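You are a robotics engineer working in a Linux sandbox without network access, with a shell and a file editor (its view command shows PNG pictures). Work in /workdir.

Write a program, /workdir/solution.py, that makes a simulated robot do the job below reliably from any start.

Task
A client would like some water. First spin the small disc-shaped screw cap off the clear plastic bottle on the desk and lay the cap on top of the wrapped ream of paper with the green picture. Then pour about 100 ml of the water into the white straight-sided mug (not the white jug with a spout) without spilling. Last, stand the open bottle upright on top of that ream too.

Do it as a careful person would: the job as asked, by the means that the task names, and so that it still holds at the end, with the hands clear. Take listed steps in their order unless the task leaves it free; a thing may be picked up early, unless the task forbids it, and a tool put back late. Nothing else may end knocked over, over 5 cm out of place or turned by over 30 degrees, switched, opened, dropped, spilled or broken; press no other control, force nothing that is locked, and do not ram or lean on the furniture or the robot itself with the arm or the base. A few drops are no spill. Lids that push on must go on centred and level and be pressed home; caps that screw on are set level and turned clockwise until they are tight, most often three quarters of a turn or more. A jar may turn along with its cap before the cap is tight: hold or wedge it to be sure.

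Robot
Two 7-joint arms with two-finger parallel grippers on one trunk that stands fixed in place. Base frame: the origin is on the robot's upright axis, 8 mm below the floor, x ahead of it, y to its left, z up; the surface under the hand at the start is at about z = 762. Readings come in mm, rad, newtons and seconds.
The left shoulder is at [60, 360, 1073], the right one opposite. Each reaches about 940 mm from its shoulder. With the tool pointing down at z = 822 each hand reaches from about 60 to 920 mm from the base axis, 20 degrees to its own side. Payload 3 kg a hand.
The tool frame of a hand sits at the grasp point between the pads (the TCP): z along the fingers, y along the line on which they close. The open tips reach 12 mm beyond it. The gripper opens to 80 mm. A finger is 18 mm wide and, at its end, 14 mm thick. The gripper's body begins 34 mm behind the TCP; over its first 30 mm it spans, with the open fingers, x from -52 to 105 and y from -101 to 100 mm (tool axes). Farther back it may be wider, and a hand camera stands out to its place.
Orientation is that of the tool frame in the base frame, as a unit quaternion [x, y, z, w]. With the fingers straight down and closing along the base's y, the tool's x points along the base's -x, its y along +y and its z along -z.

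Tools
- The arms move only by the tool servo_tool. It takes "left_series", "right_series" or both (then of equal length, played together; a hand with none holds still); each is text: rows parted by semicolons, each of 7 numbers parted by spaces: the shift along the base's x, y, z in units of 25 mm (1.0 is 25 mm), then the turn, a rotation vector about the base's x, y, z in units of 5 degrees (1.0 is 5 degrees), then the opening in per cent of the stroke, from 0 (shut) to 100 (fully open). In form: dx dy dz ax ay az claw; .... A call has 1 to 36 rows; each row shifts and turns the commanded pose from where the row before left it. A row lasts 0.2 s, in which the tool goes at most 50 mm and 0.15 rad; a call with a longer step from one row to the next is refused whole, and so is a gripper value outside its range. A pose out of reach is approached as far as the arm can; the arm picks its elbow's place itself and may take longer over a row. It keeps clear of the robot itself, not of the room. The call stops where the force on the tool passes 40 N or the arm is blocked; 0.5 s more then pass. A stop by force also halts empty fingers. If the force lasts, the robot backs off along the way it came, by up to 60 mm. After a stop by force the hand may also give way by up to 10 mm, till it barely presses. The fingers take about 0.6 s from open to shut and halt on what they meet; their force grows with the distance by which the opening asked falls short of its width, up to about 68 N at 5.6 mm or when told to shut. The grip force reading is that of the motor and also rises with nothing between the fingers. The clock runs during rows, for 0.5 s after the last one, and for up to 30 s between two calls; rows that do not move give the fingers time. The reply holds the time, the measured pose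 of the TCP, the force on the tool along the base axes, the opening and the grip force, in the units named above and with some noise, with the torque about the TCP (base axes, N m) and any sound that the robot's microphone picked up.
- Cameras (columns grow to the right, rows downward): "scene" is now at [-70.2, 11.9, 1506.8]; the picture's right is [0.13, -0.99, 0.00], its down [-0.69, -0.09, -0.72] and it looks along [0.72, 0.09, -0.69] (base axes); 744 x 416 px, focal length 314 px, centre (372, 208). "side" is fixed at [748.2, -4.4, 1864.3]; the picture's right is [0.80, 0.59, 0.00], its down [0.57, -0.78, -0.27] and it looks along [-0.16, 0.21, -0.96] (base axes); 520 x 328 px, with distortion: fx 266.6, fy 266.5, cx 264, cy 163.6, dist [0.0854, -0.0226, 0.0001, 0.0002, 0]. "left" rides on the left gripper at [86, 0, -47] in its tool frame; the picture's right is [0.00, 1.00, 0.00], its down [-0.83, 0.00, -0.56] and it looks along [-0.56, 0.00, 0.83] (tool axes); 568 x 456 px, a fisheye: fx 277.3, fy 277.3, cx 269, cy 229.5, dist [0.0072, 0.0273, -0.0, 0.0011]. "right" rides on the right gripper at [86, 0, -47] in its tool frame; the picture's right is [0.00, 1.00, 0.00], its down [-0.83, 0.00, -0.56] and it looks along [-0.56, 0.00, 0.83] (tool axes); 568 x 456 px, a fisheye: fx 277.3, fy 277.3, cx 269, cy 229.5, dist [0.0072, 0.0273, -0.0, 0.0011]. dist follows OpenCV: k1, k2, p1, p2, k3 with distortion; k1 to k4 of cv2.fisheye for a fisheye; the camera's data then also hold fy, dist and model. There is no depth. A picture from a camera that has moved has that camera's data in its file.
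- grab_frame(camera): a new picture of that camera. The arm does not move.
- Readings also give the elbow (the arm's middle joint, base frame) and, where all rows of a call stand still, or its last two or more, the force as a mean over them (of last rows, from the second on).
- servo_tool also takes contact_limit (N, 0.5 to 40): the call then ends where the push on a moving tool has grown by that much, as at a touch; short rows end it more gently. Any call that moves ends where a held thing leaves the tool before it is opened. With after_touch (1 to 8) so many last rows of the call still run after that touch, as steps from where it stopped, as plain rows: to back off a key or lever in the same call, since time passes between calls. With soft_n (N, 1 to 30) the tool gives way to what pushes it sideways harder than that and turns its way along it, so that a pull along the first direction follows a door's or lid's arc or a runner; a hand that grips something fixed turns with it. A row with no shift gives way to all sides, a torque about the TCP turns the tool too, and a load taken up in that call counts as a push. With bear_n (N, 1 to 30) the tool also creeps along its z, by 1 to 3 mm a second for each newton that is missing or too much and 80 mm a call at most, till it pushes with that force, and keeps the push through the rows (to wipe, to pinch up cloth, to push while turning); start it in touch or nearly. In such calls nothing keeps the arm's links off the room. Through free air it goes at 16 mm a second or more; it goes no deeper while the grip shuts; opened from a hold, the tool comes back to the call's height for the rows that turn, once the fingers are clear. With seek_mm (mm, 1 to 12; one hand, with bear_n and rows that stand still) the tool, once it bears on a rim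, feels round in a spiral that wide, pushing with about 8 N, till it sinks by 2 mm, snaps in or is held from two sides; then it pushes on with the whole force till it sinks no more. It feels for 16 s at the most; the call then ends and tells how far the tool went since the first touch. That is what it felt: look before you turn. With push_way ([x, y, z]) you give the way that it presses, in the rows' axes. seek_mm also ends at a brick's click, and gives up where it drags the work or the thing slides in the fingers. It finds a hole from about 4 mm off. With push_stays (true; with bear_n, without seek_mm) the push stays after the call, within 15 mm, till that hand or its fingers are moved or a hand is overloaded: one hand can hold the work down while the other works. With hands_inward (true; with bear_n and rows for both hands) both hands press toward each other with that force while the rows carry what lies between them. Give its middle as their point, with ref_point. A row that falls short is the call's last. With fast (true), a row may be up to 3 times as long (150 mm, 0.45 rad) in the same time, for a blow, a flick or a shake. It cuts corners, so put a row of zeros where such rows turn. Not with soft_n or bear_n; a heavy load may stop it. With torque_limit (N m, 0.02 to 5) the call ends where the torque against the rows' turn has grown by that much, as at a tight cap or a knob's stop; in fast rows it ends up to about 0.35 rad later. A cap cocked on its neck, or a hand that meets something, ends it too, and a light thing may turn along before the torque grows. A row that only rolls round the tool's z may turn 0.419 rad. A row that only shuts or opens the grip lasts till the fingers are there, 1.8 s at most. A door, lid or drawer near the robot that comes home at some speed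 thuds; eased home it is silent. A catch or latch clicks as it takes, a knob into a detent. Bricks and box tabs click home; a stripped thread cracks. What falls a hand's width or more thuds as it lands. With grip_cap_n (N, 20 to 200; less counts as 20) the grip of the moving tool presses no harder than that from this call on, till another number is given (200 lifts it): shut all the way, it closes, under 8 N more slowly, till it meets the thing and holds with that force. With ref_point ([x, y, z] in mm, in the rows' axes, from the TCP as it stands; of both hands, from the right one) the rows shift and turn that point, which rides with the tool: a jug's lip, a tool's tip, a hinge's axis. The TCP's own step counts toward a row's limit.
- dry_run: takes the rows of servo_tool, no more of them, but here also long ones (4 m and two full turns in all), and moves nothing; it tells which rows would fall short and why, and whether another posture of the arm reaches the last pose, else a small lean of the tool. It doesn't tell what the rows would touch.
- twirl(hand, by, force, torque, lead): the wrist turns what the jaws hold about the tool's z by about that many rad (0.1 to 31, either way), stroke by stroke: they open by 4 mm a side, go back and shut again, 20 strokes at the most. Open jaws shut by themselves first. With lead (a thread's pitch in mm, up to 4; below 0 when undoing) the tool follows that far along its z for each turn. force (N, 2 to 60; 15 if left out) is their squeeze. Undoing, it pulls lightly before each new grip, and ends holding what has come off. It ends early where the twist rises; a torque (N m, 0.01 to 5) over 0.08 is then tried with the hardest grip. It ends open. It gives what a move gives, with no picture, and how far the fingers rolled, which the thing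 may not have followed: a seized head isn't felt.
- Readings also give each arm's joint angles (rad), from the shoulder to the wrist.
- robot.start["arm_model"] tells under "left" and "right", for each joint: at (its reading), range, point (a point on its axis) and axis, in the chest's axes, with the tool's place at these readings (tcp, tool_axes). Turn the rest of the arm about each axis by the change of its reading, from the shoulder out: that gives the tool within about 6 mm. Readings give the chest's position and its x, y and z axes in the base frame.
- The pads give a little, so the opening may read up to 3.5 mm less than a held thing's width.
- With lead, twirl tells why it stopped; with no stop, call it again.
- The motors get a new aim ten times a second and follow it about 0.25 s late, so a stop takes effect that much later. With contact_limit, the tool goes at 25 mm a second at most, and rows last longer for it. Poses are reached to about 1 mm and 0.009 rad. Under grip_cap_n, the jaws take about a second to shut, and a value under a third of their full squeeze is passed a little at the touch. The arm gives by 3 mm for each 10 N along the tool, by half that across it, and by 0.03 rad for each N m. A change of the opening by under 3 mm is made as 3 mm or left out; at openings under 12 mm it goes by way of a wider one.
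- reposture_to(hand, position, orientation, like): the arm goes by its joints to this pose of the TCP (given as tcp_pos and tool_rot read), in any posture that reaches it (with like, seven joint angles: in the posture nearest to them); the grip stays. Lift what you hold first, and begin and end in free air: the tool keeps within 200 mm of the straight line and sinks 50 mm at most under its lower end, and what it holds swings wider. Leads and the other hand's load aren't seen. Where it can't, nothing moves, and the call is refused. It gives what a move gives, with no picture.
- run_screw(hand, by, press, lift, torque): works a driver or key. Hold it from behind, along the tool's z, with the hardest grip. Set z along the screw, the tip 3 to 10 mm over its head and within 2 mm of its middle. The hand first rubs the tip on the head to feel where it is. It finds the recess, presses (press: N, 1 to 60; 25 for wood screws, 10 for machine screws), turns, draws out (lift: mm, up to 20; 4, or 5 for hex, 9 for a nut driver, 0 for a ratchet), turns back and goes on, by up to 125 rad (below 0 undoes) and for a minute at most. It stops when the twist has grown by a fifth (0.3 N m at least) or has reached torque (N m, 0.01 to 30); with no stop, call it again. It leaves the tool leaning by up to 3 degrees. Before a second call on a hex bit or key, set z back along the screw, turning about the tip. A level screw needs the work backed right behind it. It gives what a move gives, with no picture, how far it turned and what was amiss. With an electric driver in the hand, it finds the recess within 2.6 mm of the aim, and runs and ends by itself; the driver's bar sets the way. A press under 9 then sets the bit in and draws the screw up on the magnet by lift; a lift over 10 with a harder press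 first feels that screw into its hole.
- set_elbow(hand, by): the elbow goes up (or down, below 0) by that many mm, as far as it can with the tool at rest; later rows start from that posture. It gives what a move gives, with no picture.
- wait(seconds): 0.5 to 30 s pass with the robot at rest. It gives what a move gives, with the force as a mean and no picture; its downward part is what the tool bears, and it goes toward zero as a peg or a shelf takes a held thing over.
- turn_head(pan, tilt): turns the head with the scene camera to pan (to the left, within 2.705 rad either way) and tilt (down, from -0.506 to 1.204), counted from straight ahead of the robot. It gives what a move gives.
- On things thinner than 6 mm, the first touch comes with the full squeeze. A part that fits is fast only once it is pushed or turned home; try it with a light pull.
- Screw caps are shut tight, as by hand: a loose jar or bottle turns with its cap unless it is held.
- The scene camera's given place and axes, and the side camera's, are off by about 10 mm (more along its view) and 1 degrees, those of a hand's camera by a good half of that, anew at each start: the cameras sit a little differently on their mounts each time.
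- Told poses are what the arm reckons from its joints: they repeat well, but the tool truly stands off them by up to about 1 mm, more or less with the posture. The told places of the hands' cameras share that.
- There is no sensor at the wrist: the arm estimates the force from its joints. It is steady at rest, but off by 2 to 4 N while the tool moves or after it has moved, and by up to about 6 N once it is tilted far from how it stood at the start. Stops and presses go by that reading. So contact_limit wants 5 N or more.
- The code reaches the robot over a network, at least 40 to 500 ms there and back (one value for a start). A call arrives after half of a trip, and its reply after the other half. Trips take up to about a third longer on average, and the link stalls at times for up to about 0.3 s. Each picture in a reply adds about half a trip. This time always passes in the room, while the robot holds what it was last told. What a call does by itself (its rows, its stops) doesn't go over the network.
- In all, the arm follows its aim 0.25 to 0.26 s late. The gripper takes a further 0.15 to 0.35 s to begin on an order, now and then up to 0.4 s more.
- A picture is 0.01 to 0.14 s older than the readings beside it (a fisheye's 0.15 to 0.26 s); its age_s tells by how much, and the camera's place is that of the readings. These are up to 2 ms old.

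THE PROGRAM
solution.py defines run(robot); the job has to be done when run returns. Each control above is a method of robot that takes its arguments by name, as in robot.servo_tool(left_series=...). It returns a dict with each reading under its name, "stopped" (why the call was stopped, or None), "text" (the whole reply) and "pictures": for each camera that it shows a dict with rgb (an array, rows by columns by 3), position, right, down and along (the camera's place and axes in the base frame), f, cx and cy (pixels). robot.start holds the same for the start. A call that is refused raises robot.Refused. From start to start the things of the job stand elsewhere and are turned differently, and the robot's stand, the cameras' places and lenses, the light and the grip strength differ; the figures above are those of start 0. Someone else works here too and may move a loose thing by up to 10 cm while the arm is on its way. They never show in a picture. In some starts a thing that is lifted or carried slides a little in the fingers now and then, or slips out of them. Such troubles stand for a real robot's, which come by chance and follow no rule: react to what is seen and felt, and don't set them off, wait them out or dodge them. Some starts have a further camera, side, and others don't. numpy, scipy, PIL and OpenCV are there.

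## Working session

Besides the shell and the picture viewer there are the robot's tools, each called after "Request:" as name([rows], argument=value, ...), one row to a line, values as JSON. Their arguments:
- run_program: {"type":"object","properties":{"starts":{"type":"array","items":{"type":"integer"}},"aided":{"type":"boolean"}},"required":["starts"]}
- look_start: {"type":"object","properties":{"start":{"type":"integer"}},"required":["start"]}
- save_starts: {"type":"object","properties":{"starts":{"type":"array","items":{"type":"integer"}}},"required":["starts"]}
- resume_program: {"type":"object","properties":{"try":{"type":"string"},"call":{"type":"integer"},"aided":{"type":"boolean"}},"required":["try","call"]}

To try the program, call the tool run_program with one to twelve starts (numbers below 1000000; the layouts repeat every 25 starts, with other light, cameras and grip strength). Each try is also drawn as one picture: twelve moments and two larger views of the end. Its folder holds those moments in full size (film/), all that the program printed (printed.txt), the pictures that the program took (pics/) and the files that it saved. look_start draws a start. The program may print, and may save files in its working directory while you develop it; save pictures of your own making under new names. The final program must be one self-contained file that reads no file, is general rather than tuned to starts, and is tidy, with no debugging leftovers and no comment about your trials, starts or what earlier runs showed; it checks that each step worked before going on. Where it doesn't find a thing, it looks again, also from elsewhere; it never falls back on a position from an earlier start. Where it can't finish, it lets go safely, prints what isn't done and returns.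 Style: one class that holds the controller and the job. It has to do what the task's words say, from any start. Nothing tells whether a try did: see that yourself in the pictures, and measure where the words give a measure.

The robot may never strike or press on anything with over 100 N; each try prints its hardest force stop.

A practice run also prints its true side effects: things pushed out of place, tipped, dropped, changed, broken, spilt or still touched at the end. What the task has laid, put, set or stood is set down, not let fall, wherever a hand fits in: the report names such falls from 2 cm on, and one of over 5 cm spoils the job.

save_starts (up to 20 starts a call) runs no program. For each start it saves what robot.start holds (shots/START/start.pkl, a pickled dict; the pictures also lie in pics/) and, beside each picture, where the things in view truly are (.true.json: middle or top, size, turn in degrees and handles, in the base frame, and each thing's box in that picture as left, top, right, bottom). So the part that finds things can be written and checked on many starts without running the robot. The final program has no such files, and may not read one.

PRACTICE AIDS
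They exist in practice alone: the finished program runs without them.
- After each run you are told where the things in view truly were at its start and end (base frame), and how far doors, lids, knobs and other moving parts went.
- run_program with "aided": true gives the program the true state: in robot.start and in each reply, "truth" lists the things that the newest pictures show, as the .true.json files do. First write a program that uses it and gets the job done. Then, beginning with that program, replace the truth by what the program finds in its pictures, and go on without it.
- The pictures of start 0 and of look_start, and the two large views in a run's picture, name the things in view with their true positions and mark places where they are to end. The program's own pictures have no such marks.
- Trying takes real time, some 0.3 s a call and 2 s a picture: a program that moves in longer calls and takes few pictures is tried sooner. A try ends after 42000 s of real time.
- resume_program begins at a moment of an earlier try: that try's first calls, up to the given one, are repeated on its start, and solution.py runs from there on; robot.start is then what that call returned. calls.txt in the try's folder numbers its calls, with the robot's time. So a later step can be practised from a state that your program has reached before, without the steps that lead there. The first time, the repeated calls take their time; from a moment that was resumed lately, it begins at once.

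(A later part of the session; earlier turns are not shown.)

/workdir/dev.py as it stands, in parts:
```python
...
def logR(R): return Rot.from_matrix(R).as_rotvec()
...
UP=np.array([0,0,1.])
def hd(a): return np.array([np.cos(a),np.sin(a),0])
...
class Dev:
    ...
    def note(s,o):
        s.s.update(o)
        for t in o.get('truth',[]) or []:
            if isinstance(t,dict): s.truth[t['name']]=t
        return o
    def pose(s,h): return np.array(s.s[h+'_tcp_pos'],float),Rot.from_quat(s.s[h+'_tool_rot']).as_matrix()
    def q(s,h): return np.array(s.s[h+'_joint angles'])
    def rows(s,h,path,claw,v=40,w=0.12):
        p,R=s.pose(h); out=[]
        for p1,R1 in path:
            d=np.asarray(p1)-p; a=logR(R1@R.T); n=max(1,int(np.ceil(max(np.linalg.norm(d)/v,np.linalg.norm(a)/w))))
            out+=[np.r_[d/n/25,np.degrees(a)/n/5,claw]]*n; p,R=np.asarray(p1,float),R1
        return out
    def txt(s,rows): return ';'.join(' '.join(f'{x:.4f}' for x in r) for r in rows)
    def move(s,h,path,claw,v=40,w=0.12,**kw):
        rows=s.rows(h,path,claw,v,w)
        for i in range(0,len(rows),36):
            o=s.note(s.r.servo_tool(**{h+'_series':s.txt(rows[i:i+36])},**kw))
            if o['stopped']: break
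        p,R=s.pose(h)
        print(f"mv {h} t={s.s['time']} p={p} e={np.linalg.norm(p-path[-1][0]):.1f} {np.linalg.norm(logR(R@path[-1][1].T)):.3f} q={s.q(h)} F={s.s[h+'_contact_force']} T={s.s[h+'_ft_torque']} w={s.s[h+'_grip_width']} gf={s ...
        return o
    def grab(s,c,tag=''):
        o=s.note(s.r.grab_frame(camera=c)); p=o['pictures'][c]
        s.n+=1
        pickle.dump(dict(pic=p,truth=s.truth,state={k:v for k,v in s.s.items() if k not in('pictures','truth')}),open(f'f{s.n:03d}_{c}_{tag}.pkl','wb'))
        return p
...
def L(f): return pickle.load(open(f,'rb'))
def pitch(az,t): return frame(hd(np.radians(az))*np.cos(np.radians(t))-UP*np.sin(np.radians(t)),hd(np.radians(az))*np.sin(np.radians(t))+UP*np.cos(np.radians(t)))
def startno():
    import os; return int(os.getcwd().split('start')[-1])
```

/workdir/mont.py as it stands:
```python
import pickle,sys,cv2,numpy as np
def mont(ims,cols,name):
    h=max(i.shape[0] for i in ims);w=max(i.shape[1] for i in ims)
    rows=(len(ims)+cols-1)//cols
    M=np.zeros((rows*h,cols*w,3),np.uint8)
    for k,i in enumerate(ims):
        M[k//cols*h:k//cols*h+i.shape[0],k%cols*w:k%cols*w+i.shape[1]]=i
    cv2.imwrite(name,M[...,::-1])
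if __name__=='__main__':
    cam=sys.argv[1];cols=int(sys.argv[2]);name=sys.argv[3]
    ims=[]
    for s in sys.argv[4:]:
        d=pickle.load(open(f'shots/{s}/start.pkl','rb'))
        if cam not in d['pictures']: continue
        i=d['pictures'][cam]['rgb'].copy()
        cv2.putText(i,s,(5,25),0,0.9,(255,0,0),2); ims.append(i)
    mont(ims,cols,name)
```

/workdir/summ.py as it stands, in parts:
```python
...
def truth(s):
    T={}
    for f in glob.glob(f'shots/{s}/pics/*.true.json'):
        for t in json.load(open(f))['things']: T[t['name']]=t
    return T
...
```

View /workdir/v/a.png

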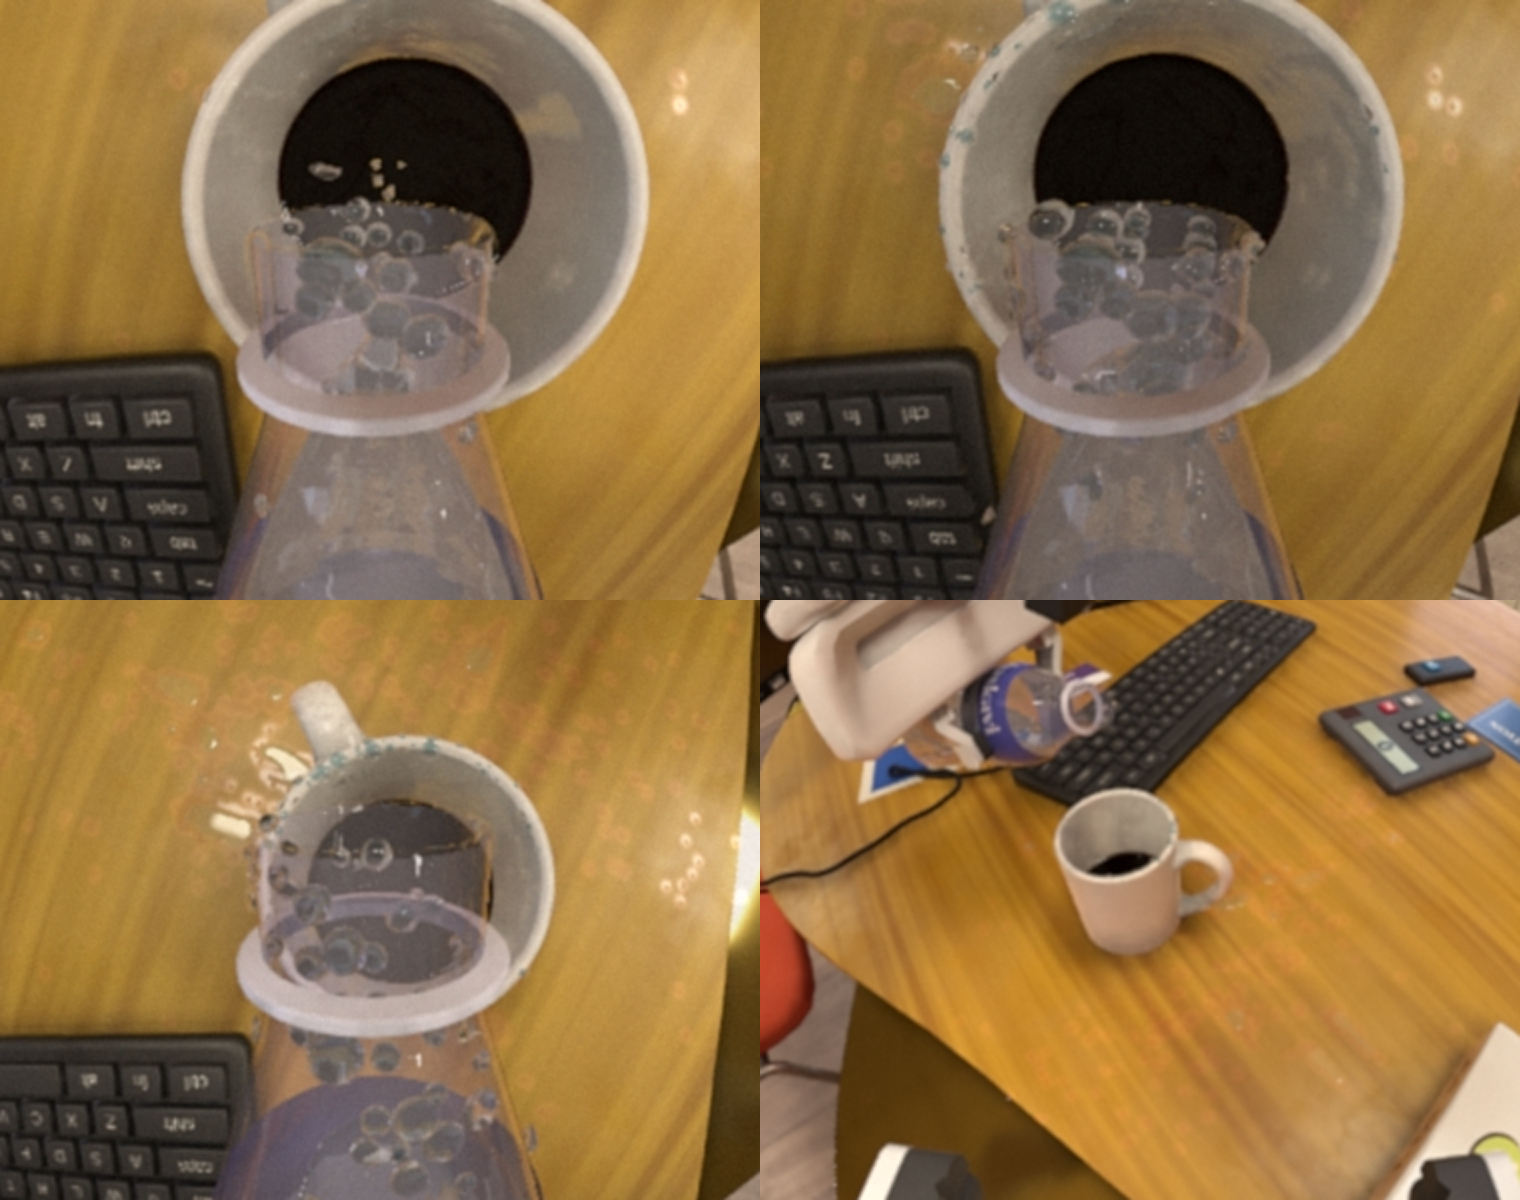

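```bash
cd /workdir; sed -n 36,48p runs/008_start0/calls.txt; cat > solution.py <<'E'
import sys; sys.path.insert(0,'/workdir')
from dev import *
def run(robot):
    d=Dev(robot); z0=768
    m=np.array([723,394,863.])
    def P(t,h,az=-60):
        R=pitch(az,t); return m+UP*h-12*hd(np.radians(az))-R@[80,0,3+13],R
    d.move('right',[(m+130*hd(np.radians(-120))+UP*60,pitch(60,10)),(m+110*hd(np.radians(-120))+UP*10,pitch(60,5))],100)
    d.move('left',[P(84,25)],0,v=10,w=.02);d.grab('left');d.grab('right')
    d.move('left',[P(98,16)],0,v=30,w=.1)
    for k in range(9):
        d.grab('right'); o=robot.wait(seconds=.5); print(o['time'],o['left_mean force'])
    d.grab('left')
    d.move('left',[P(80,25)],0,v=30,w=.1);d.grab('left');d.grab('right')
    d.move('left',[P(70,80)],0,v=10,w=.04); d.grab('left')
E
```

```text
36 95.8 s grab_frame
37 96.0 s grab_frame
38 103.9 s servo_tool
39 105.0 s servo_tool
40 105.1 s grab_frame
41 108.7 s servo_tool
42 108.8 s grab_frame
43 109.1 s grab_frame
44 111.4 s servo_tool
45 113.6 s wait
46 115.7 s wait
47 117.9 s wait
48 120.0 s wait
```

Request:
resume_program(try="runs/008_start0", call=43, aided=true)

```text
start 0: the program ran to its end; ended at 133 s after 29 calls; force stops 0; side effects: water bottle tipped; water bottle is still touched; picture: runs/009_start0/film.png
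truly, at the start (base frame, mm): water bottle middle [542.0, 417.0, 867.0], turned -157.0 degrees; paper ream middle [757.0, 35.0, 794.0], turned -161.0 degrees; mug middle [723.0, 394.0, 815.0], turned -36.0 degrees; lid middle [542.0, 417.0, 963.0], turned -157.0 degrees; computer monitor power key middle [490.0, 731.0, 918.0], slid to -0.0 (shut 0.0, open 2.0)
truly, at the end (base frame, mm): water bottle middle [668.0, 489.0, 921.0], turned -142.0 degrees; paper ream middle [757.0, 35.0, 794.0], turned -161.0 degrees; mug middle [723.0, 394.0, 815.0], turned -36.0 degrees; computer monitor power key middle [490.0, 731.0, 918.0], slid to -0.0 (shut 0.0, open 2.0); keyboard middle [893.0, 656.0, 781.0], turned 30.0 degrees; parking card middle [782.0, 746.0, 768.0], turned 15.0 degrees; home buying leaflet middle [599.0, 783.0, 768.0], its own corners [[545.0, 899.0, 768.0], [508.0, 693.0, 768.0], [653.0, 666.0, 768.0], [690.0, 873.0, 768.0]], 100% lying open; fee adding machine three key middle [1043.0, 463.0, 791.0], slid to -0.0 (shut 0.0, open 2.0); fee adding machine two key middle [1042.0, 442.0, 791.0], slid to -0.0 (shut 0.0, open 2.0); fee adding machine one key middle [1041.0, 421.0, 791.0], slid to -0.0 (shut 0.0, open 2.0); fee adding machine reset key middle [1049.0, 498.0, 791.0], slid to -0.0 (shut 0.0, open 2.0); fee adding machine middle [1047.0, 460.0, 778.0], turned 87.0 degrees; fee adding machine six key middle [1063.0, 462.0, 791.0], slid to -0.0 (shut 0.0, open 2.0); fee adding machine five key middle [1061.0, 441.0, 791.0], slid to -0.0 (shut 0.0, open 2.0); fee adding machine four key middle [1060.0, 421.0, 791.0], slid to -0.0 (shut 0.0, open 2.0); milk jug middle [1017.0, 96.0, 818.0], turned 95.0 degrees
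truly, parts that move: computer monitor power key slides from 0 (shut) to 2 (open) mm: -0 at the start, -0 to -0 on the way, -0 at the end; fee adding machine one key slides from 0 (shut) to 2 (open) mm: -0 at the start, -0 to -0 on the way, -0 at the end; fee adding machine two key slides from 0 (shut) to 2 (open) mm: -0 at the start, -0 to -0 on the way, -0 at the end; fee adding machine three key slides from 0 (shut) to 2 (open) mm: -0 at the start, -0 to -0 on the way, -0 at the end; fee adding machine reset key slides from 0 (shut) to 2 (open) mm: -0 at the start, -0 to -0 on the way, -0 at the end; fee adding machine four key slides from 0 (shut) to 2 (open) mm: -0 at the start, -0 to -0 on the way, -0 at the end; fee adding machine five key slides from 0 (shut) to 2 (open) mm: -0 at the start, -0 to -0 on the way, -0 at the end; fee adding machine eight key slides from 0 (shut) to 2 (open) mm: -0 at the start, -0 to -0 on the way, -0 at the end
mv right t=111.8 p=[668.8 298.5 873.1] e=0.8 0.007 q=[ 0.864  1.22  -0.098  0.915  2.686  0.534  0.475] F=[-2.0, -1.8, 0.1] T=[0.24, -0.23, 0.39] w=79.9 gf=0.0 stop=None
mv left t=115.0 p=[676.8 474.5 896.1] e=0.7 0.004 q=[ 0.003  0.452 -0.215  1.941  0.288  0.742  1.696] F=[-0.6, 0.1, -1.9] T=[-0.06, -0.1, 0.07] w=55.9 gf=36.2 stop=None
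mv left t=116.7 p=[678.6 471.3 906.2] e=0.3 0.007 q=[ 0.155  0.485 -0.333  1.862  0.023  0.869  1.936] F=[-2.0, 1.1, -2.5] T=[-0.11, -0.04, -0.1] w=55.9 gf=35.2 stop=None
118.1 [-1.96, 1.09, -1.49]
119.5 [-1.94, 1.1, -1.18]
120.9 [-1.95, 1.08, -1.06]
122.3 [-1.96, 1.08, -0.98]
123.7 [-1.94, 1.1, -0.96]
125.1 [-1.96, 1.07, -0.92]
126.5 [-1.95, 1.1, -0.91]
127.9 [-1.96, 1.08, -0.93]
129.2 [-1.97, 1.09, -0.89]
mv left t=130.9 p=[676.4 474.4 889.6] e=0.7 0.007 q=[-0.049  0.457 -0.171  1.953  0.379  0.717  1.606] F=[-1.0, 0.0, 0.9] T=[-0.02, -0.2, 0.03] w=55.7 gf=34.3 stop=None
mv left t=133.0 p=[676.4 474.4 930. ] e=0.7 0.001 q=[-0.14   0.377 -0.11   1.969  0.55   0.778  1.461] F=[-0.1, -0.3, -0.1] T=[0.05, 0.09, 0.07] w=55.7 gf=33.4 stop=None
```

```bash
cd /workdir; python3 - <<'E'
import cv2,glob
from mont import mont
from dev import *
ims=[]
for f in sorted(glob.glob('runs/009_start0/f*.pkl')):
    i=L(f)['pic']['rgb']
    i=cv2.resize(i[0:260,150:430],None,fx=1.5,fy=1.5,interpolation=cv2.INTER_CUBIC); ims.append(i)
mont([ims[k] for k in (0,1,2,3,4,5,7,10,11,12,13,14)],4,'v/a.png')
E
```

```text
(no output)
```

View /workdir/v/a.png

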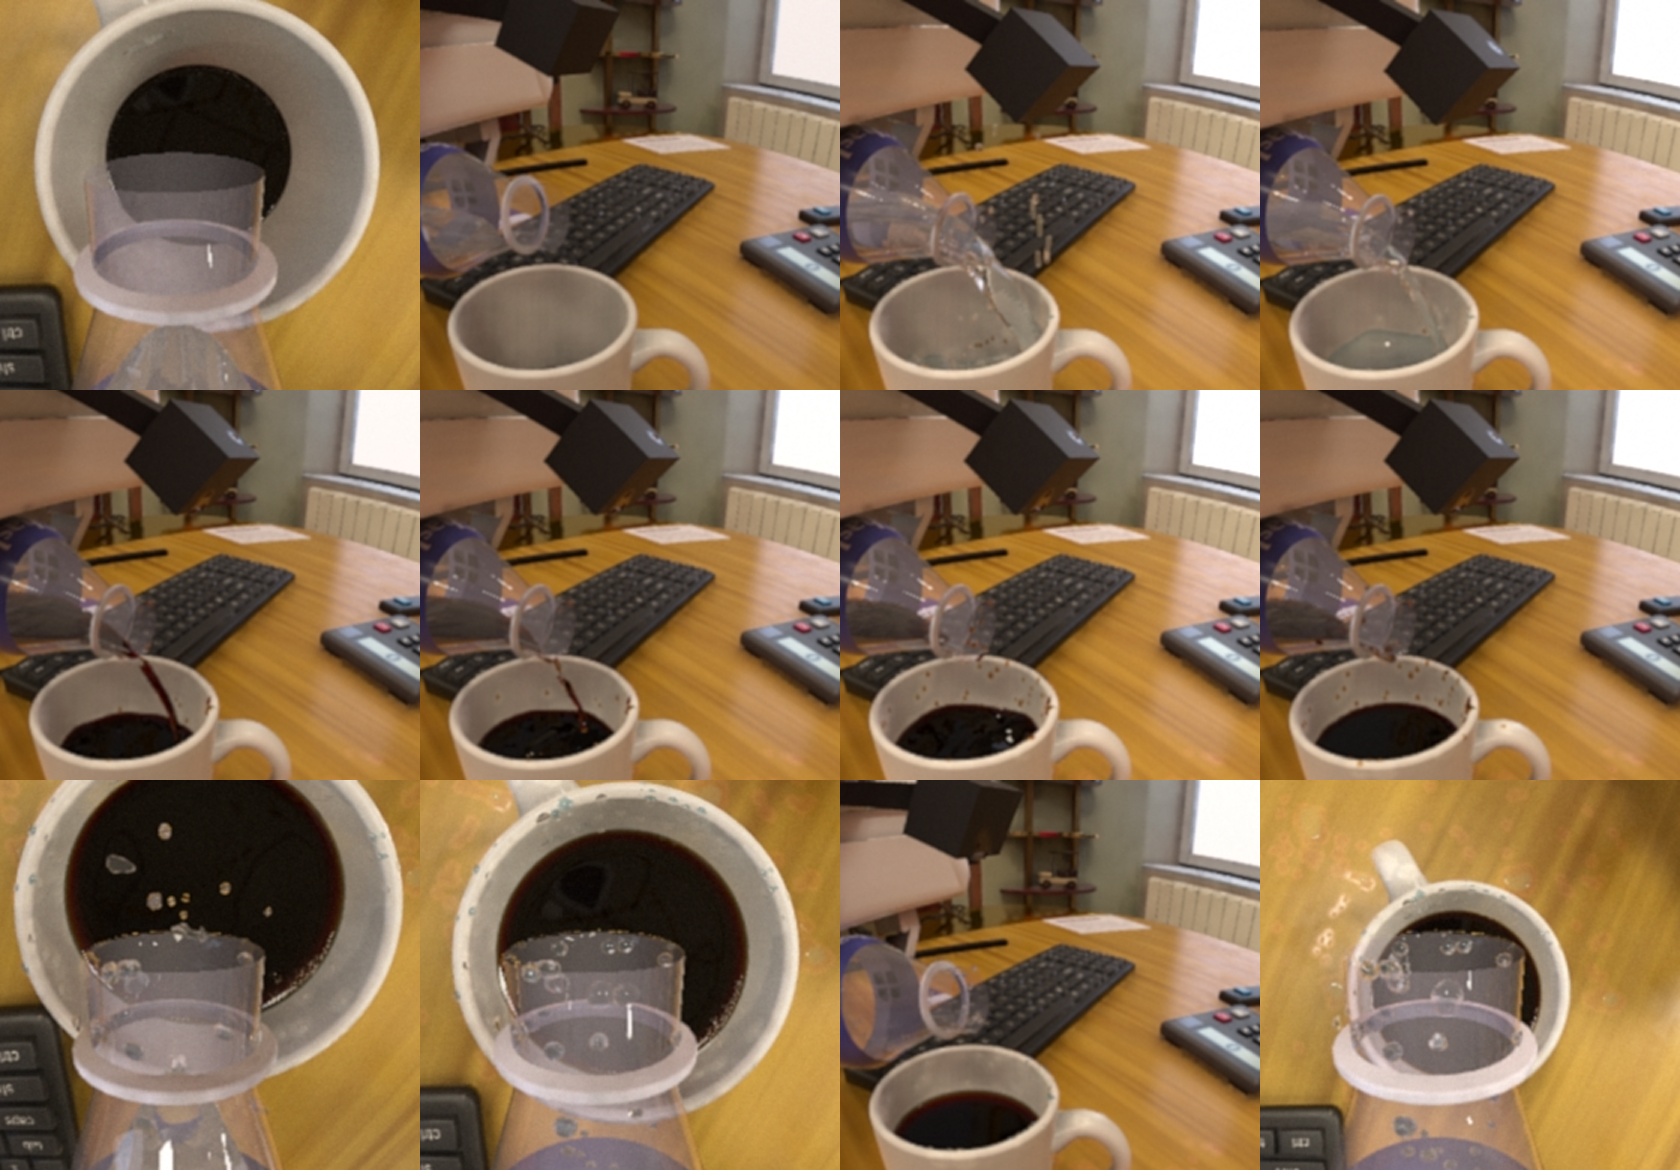

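```bash
cd /workdir; cat > solution.py <<'E'
import sys; sys.path.insert(0,'/workdir')
from dev import *
def run(robot):
    d=Dev(robot); z0=768
    m=np.array([723,394,863.])
    def P(t,h,az=-60):
        R=pitch(az,t); return m+UP*h-12*hd(np.radians(az))-R@[80,0,3+13],R
    d.move('right',[(m+230*hd(np.radians(-100))+UP*130,pitch(70,40))],100)
    d.move('left',[P(78,22)],0,v=10,w=.02);d.grab('left');d.grab('right')
    for a,n in ((96,3),(98,3),(101,3),(104,3)):
        d.move('left',[P(82,18),P(86,15),P((86+a)/2,11),P(a,8)]+[P(a,8)]*n+[P(a-7,13),P(a-14,17),P(80,20),P(78,22)],0,v=45,w=.145)
        o=robot.wait(seconds=1.5); print(o['time'],o['left_mean force'])
        d.grab('left');d.grab('right')
E
cat > t3.py <<'E'
import sys,glob
from mont import mont
from dev import *
r=sys.argv[1]
l=[L(f)['pic']['rgb'] for f in sorted(glob.glob(f'runs/{r}/f*left*.pkl'))]
R=[L(f)['pic']['rgb'] for f in sorted(glob.glob(f'runs/{r}/f*right*.pkl'))]
def lab(i): return cv2.GaussianBlur(cv2.cvtColor(i,cv2.COLOR_RGB2LAB).astype(np.float32),(0,0),0.8)
D=[np.clip((lab(i)-lab(R[0]))[...,1]*25+60,0,255).astype(np.uint8) for i in R[1:]]
mont([i[:330,60:480] for i in l[1:5]]+[cv2.resize(cv2.merge([d]*3),(420,337)) for d in D[:4]]+[cv2.resize(i,(420,337)) for i in R[1:5]],min(4,len(D)),'v/a.png')
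E
```

```text
(no output)
```

Request:
resume_program(try="runs/008_start0", call=43)

```text
start 0: the program ran to its end; ended at 136 s after 20 calls; force stops 0; side effects: water bottle tipped; water bottle is still touched; picture: runs/010_start0/film.png
truly, at the start (base frame, mm): water bottle middle [542.0, 417.0, 867.0], turned -157.0 degrees; paper ream middle [757.0, 35.0, 794.0], turned -161.0 degrees; mug middle [723.0, 394.0, 815.0], turned -36.0 degrees; lid middle [542.0, 417.0, 963.0], turned -157.0 degrees; computer monitor power key middle [490.0, 731.0, 918.0], slid to -0.0 (shut 0.0, open 2.0)
truly, at the end (base frame, mm): water bottle middle [667.0, 491.0, 877.0], turned -145.0 degrees; paper ream middle [757.0, 35.0, 794.0], turned -161.0 degrees; mug middle [723.0, 394.0, 815.0], turned -36.0 degrees; lid middle [700.0, 80.0, 826.0], turned -67.0 degrees; keyboard middle [893.0, 656.0, 781.0], turned 30.0 degrees; parking card middle [782.0, 746.0, 768.0], turned 15.0 degrees; home buying leaflet middle [599.0, 783.0, 768.0], its own corners [[545.0, 899.0, 768.0], [508.0, 693.0, 768.0], [653.0, 666.0, 768.0], [690.0, 873.0, 768.0]], 100% lying open; fee adding machine three key middle [1043.0, 463.0, 791.0], slid to -0.0 (shut 0.0, open 2.0); fee adding machine two key middle [1042.0, 442.0, 791.0], slid to -0.0 (shut 0.0, open 2.0); fee adding machine one key middle [1041.0, 421.0, 791.0], slid to -0.0 (shut 0.0, open 2.0); fee adding machine reset key middle [1049.0, 498.0, 791.0], slid to -0.0 (shut 0.0, open 2.0); fee adding machine middle [1047.0, 460.0, 778.0], turned 87.0 degrees; milk jug middle [1017.0, 96.0, 818.0], turned 95.0 degrees; fee adding machine six key middle [1063.0, 462.0, 791.0], slid to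 -0.0 (shut 0.0, open 2.0); fee adding machine five key middle [1061.0, 441.0, 791.0], slid to -0.0 (shut 0.0, open 2.0); fee adding machine four key middle [1060.0, 421.0, 791.0], slid to -0.0 (shut 0.0, open 2.0)
truly, parts that move: computer monitor power key slides from 0 (shut) to 2 (open) mm: -0 at the start, -0 to -0 on the way, -0 at the end; fee adding machine three key slides from 0 (shut) to 2 (open) mm: -0 at the start, -0 to -0 on the way, -0 at the end; fee adding machine two key slides from 0 (shut) to 2 (open) mm: -0 at the start, -0 to -0 on the way, -0 at the end; fee adding machine one key slides from 0 (shut) to 2 (open) mm: -0 at the start, -0 to -0 on the way, -0 at the end; fee adding machine reset key slides from 0 (shut) to 2 (open) mm: -0 at the start, -0 to -0 on the way, -0 at the end; fee adding machine six key slides from 0 (shut) to 2 (open) mm: -0 at the start, -0 to -0 on the way, -0 at the end; fee adding machine five key slides from 0 (shut) to 2 (open) mm: -0 at the start, -0 to -0 on the way, -0 at the end; fee adding machine four key slides from 0 (shut) to 2 (open) mm: -0 at the start, -0 to -0 on the way, -0 at the end
mv right t=110.4 p=[684.1 166.5 993.9] e=1.7 0.008 q=[ 0.808  0.702 -0.164  1.45   1.257  0.51   1.639] F=[-0.5, 0.5, 0.6] T=[-0.12, -0.38, 0.21] w=79.9 gf=0.0 stop=None
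mv left t=112.7 p=[676.4 474.8 883.8] e=0.4 0.004 q=[-0.059  0.464 -0.164  1.96   0.422  0.7    1.571] F=[0.5, -0.2, -0.6] T=[0.0, 0.07, 0.08] w=55.9 gf=36.2 stop=None
mv left t=116.0 p=[676.8 474.4 884.4] e=1.0 0.006 q=[-0.059  0.463 -0.162  1.962  0.428  0.696  1.564] F=[-0.4, 1.6, -1.2] T=[-0.26, -0.02, -0.04] w=55.9 gf=35.0 stop=None
118.1 [-0.6, 1.44, -1.32]
mv left t=121.5 p=[676.1 475.4 883.9] e=0.4 0.009 q=[-0.061  0.464 -0.166  1.957  0.431  0.71   1.567] F=[-0.6, 1.1, -1.1] T=[-0.21, -0.02, 0.16] w=55.9 gf=35.1 stop=None
123.6 [-0.58, 0.96, -1.19]
mv left t=127.0 p=[676.6 475.1 884.2] e=0.4 0.006 q=[-0.058  0.463 -0.166  1.962  0.431  0.698  1.557] F=[0.5, 0.5, -0.7] T=[-0.04, 0.0, 0.18] w=55.7 gf=34.6 stop=None
129.1 [0.51, 0.5, -0.69]
mv left t=133.1 p=[675.8 474.6 883.9] e=0.6 0.004 q=[-0.054  0.464 -0.169  1.96   0.433  0.703  1.557] F=[-0.2, -0.2, 1.0] T=[0.07, 0.03, 0.18] w=55.7 gf=34.0 stop=None
135.2 [-0.11, -0.36, 0.67]
```

```bash
cd /workdir; python3 t3.py 010_start0
```

```text
(no output)
```

View /workdir/v/a.png

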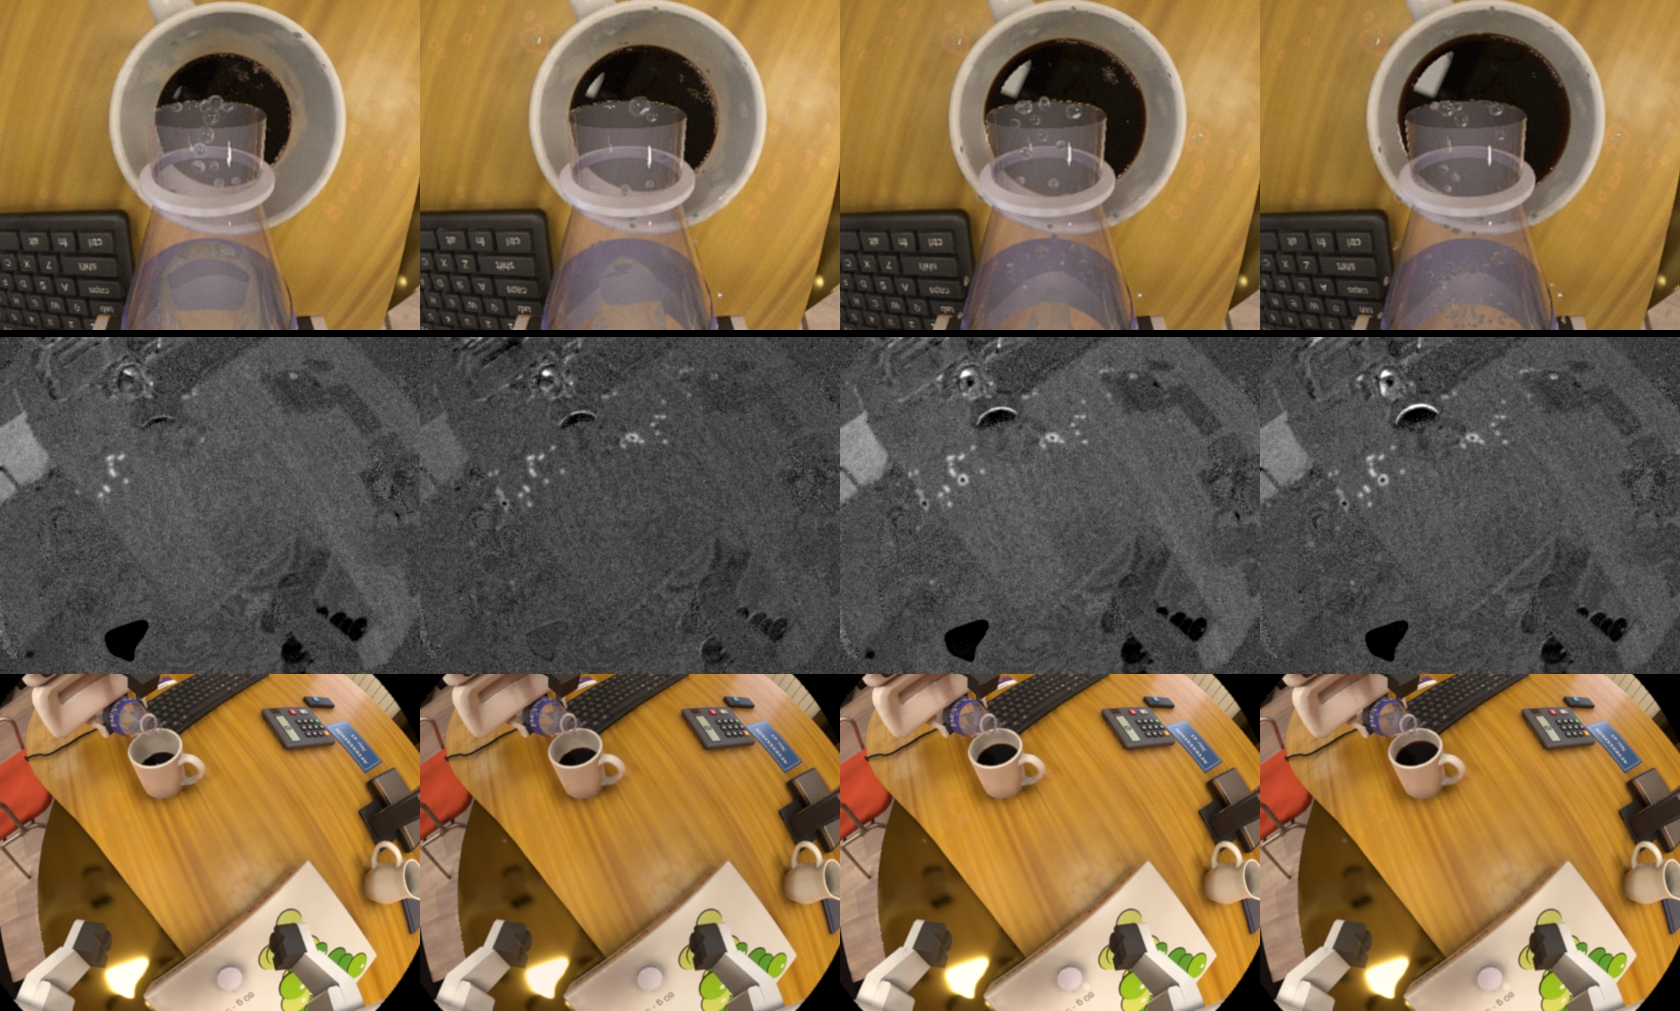

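```bash
cd /workdir; python3 - <<'E'
from dev import *; import os
Q=np.array([[L(f'shots/{s}/start.pkl')[h+'_joint angles'] for h in('left','right')] for s in os.listdir('shots')])
print(Q.min(0),Q.max(0),sep='\n')
print([s for s in os.listdir('shots') if 'side' not in L(f'shots/{s}/start.pkl')['pictures']])
print({(L(f'shots/{s}/start.pkl')['pictures'][h]['f'],L(f'shots/{s}/start.pkl')['pictures'][h]['cx']) for s in os.listdir('shots') for h in('left','right')})
E
cat > solution.py <<'E'
import sys; sys.path.insert(0,'/workdir')
from dev import *
class M(Dev):
    def __init__(s,r):
        super().__init__(r); s.aim={h:s.pose(h) for h in('left','right')}; s.claw=dict(left=100,right=100); s.log=open('log.txt','w'); s.t0=time.time()
    def P(s,*a): print(*a,file=s.log,flush=True)
    def go(s,h,*path,v=45,w=.14,rest=2,**kw):
        p,R=s.aim[h]; rows=[]
        for p1,R1 in path:
            p1=np.array(p1,float); d=p1-p; a=logR(R1@R.T); n=max(2,int(np.ceil(1.5*max(np.linalg.norm(d)/v,np.linalg.norm(a)/w))))
            u=np.linspace(0,1,n+1)
            rows+=[np.r_[d*k/25,np.degrees(a)*k/5,s.claw[h]] for k in np.diff(u*u*(3-2*u))]; p,R=p1,R1
        rows+=[np.r_[np.zeros(6),s.claw[h]]]*rest
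        for i in range(0,len(rows),36):
            o=s.note(s.r.servo_tool(**{h+'_series':s.txt(rows[i:i+36])},**kw))
            if o['stopped']: break
        pm,Rm=s.pose(h); s.aim[h]=(pm,Rm) if o['stopped'] else (p,R)
        b=s.truth['water bottle']
        s.P(f"{h[0]} t={s.s['time']} rt={time.time()-s.t0:.0f} p={pm.round()} e={np.linalg.norm(p-pm):.1f} {np.linalg.norm(logR(R@Rm.T)):.3f} q={s.q(h).round(2)} Fz={s.s[h+'_contact_force'][2]} w={s.s[h+'_grip_width']} b={b['centre']},{b['tilt']} {(o['stopped'] or '')[:70]}")
    def ok(s,h,*path):
        p,R=s.aim[h]; rows=[]
        for p1,R1 in path: rows.append(np.r_[(p1-p)/25,np.degrees(logR(R1@R.T))/5,s.claw[h]]); p,R=p1,R1
        o=s.r.dry_run(**{h+'_series':s.txt(rows)}); s.P('  dry',o['text'])
        return 'would fall short' not in o['text']
    def grip(s,h,c,f=40):
        s.claw[h]=c; s.note(s.r.servo_tool(**{h+'_series':s.txt([[0]*6+[c]]*(5 if c==0 else 2))},grip_cap_n=f)); s.P('grip',h,s.s['time'],s.s[h+'_grip_width'],s.s[h+'_finger_force'])
def run(robot):
    d=M(robot); T=lambda n:np.array(d.truth[n]['centre']); z0=d.truth['mug']['foot_top_z'][0]
    X,Y,g=('left','right',1) if T('paper ream')[1]>-300 else ('right','left',-1)
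    S=np.array([60,360*g,0]); rad=lambda p:np.degrees(np.arctan2(p[1]-S[1],p[0]-S[0]))
    V=lambda x,y,z:np.array([x,y*g,z],float)
    d.go(Y,(V(430,-330,1150),pitch(180,90)))
    d.go(X,(V(480,300,1150),pitch(180,90)))
    for p,a,t in ((V(480,300,1120),180,110),(V(620,260,1100),170,62),(V(660,120,1100),-120,60),(V(650,280,1120),115,80)):
        d.go(X,(p,pitch(a*g,t))); d.grab(X,'survey')
    d.grab('scene','survey')
    st=V(540,0,z0+130)
    d.go(Y,(V(480,-300,1120),pitch(90*g,90)),(st+V(0,-200,60),pitch(90*g,0)))
    b=T('lid'); lean=np.clip((np.linalg.norm((b-S)[:2])-760)/3,0,35); R=pitch(rad(b)+180,90+lean)
    d.go(X,(b-hd(np.radians(rad(b)))*40+UP*100,R)); d.grab(X,'bot1'); b=T('lid')
    d.go(X,(b+UP*40,R)); d.grab(X,'bot2'); b=T('lid')
    d.go(X,(b+UP*3,R),v=15); d.grab(X,'bot3')
    d.grip(X,0)
    d.go(X,(b+UP*133,R),(st+UP*198,pitch(180,90+lean)),v=30); d.grab(X,'hang')
    d.go(Y,(st+V(0,-70,60),pitch(90*g,0)));d.go(Y,(st+V(0,-3,60),pitch(90*g,0)),v=12)
    d.grip(Y,0); d.grip(X,100)
    d.go(X,(st+UP*240,pitch(180,90+lean)),(st+V(-20,0,245),pitch(180,90))); d.grab(X,'capst')
    b=T('lid')
    d.go(X,(b+UP*30,pitch(180,90)),(b+UP*7,pitch(180,90)),v=15); d.grip(X,0)
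    o=d.note(robot.twirl(hand=X,by=-12,force=30,torque=1.5,lead=-3)); d.P(o['text'].split('\n')[-3:],o['stopped'],d.s['time']); d.aim[X]=d.pose(X)
    p,R=d.aim[X]; d.go(X,(p+UP*40,R),v=10); d.grab(X,'capoff')
    park=(V(450,-330,z0+190),pitch(65*g,0))
    d.go(Y,park,v=30)
    r=T('paper ream'); yaw=np.radians(d.truth['paper ream']['yaw'])
    G=[(r+hd(yaw)*u+hd(yaw+np.pi/2)*v+UP*26,min(150-abs(u),106-abs(v))) for u in range(-110,111,10) for v in range(-70,71,10)]
    far=lambda p:np.linalg.norm((p-S)[:2])
    _,bs,cs=min(((max(0,far(p)-790)+max(0,far(q)-760)+2*max(0,85-m)+2*max(0,55-n)+.05*np.linalg.norm(p-r)+.02*far(q),p,q) for p,m in G if m>=55 for q,n in G if np.linalg.norm(p-q)>85),key=lambda x:x[0])
    d.P('spots',bs,far(bs),cs,far(cs))
    lean=np.clip((far(cs)-770)/3,0,20); R=pitch(rad(cs)+180,90+lean)
    d.go(X,(cs-hd(np.radians(rad(cs)))*60+UP*220,R)); d.grab(X,'ream')
    d.go(X,(cs+UP*80,R),(cs+UP*28,R)); d.go(X,(cs+UP*2,R),v=3,contact_limit=6,rest=0)
    d.grip(X,70); d.go(X,(cs+UP*60,R)); d.claw[X]=100; d.grab(X,'caplaid')
    RL=pitch(-90*g,0)
    d.go(X,(cs-hd(np.radians(rad(cs)))*60+UP*220,R),(V(560,200,1080),pitch(-100*g,90)),(st+V(0,120,110),RL))
    d.go(Y,(st+V(0,-3,60),pitch(90*g,0)),v=30); d.grab(X,'side1')
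    d.go(X,(st+V(0,60,130),RL)); d.grab(X,'side2'); b=T('water bottle')-UP*99
    d.go(X,(b+V(0,3,119),RL),v=12); d.grip(X,0); d.grip(Y,100)
    d.go(Y,(st+V(0,-80,60),pitch(90*g,0)),v=20); d.go(Y,park); d.grab(X,'inhand')
    m=T('mug'); m[2]=z0+95
    def P(t,h,back=12):
        R=pitch(az,t); return m+UP*h-back*hd(np.radians(az))-R@[79,0,3+13],R
    for da in (-65,-80,-50,-95):
        az=rad(m)+da*g
        if d.ok(X,P(50,160,50),P(77,32),P(100,8)): break
    d.go(X,P(50,160,50),v=30,w=.08); d.grab(X,'mug1'); m[:2]=T('mug')[:2]
    d.go(X,P(65,85,25),v=20,w=.08); d.grab(X,'mug2')
    if startno()%3==0:
        d.go(X,P(77,32),v=20,w=.08); d.grab(X,'mug3')
    d.go(X,P(50,160,50),v=30,w=.1)
    def Q(h,back=0):
        R=pitch(az,0); return bs+UP*(119+h)-R[:,2]*(3+back),R
    for da in (-55,-45,-35,-65,-25):
        az=rad(bs)+da*g
        if d.ok(X,Q(110,100),Q(20),Q(-10),Q(0,80)): break
    d.go(X,Q(110,100),v=30,w=.08); d.grab(X,'ream2'); d.grab('scene','ream2')
    d.go(X,Q(70),Q(12),v=25); d.go(X,Q(-10),v=3,contact_limit=6,rest=0)
    d.grip(X,100); p,R=d.aim[X]; d.go(X,(p-R[:,2]*80,R),v=15); d.grab(X,'stood'); d.go(X,(p-R[:,2]*120+UP*80,R)); d.grab(X,'end')
E
```

```text
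[[-0.483 -1.005 -0.091  1.541 -0.063  1.115 -0.511]
 [-0.195 -0.63  -0.34   1.396 -0.03   1.077 -0.223]]
[[0.721 0.188 0.145 2.751 0.063 1.517 0.826]
 [0.853 0.387 0.147 2.454 0.035 1.431 0.965]]
[]
{(277.3, 269.0)}
```

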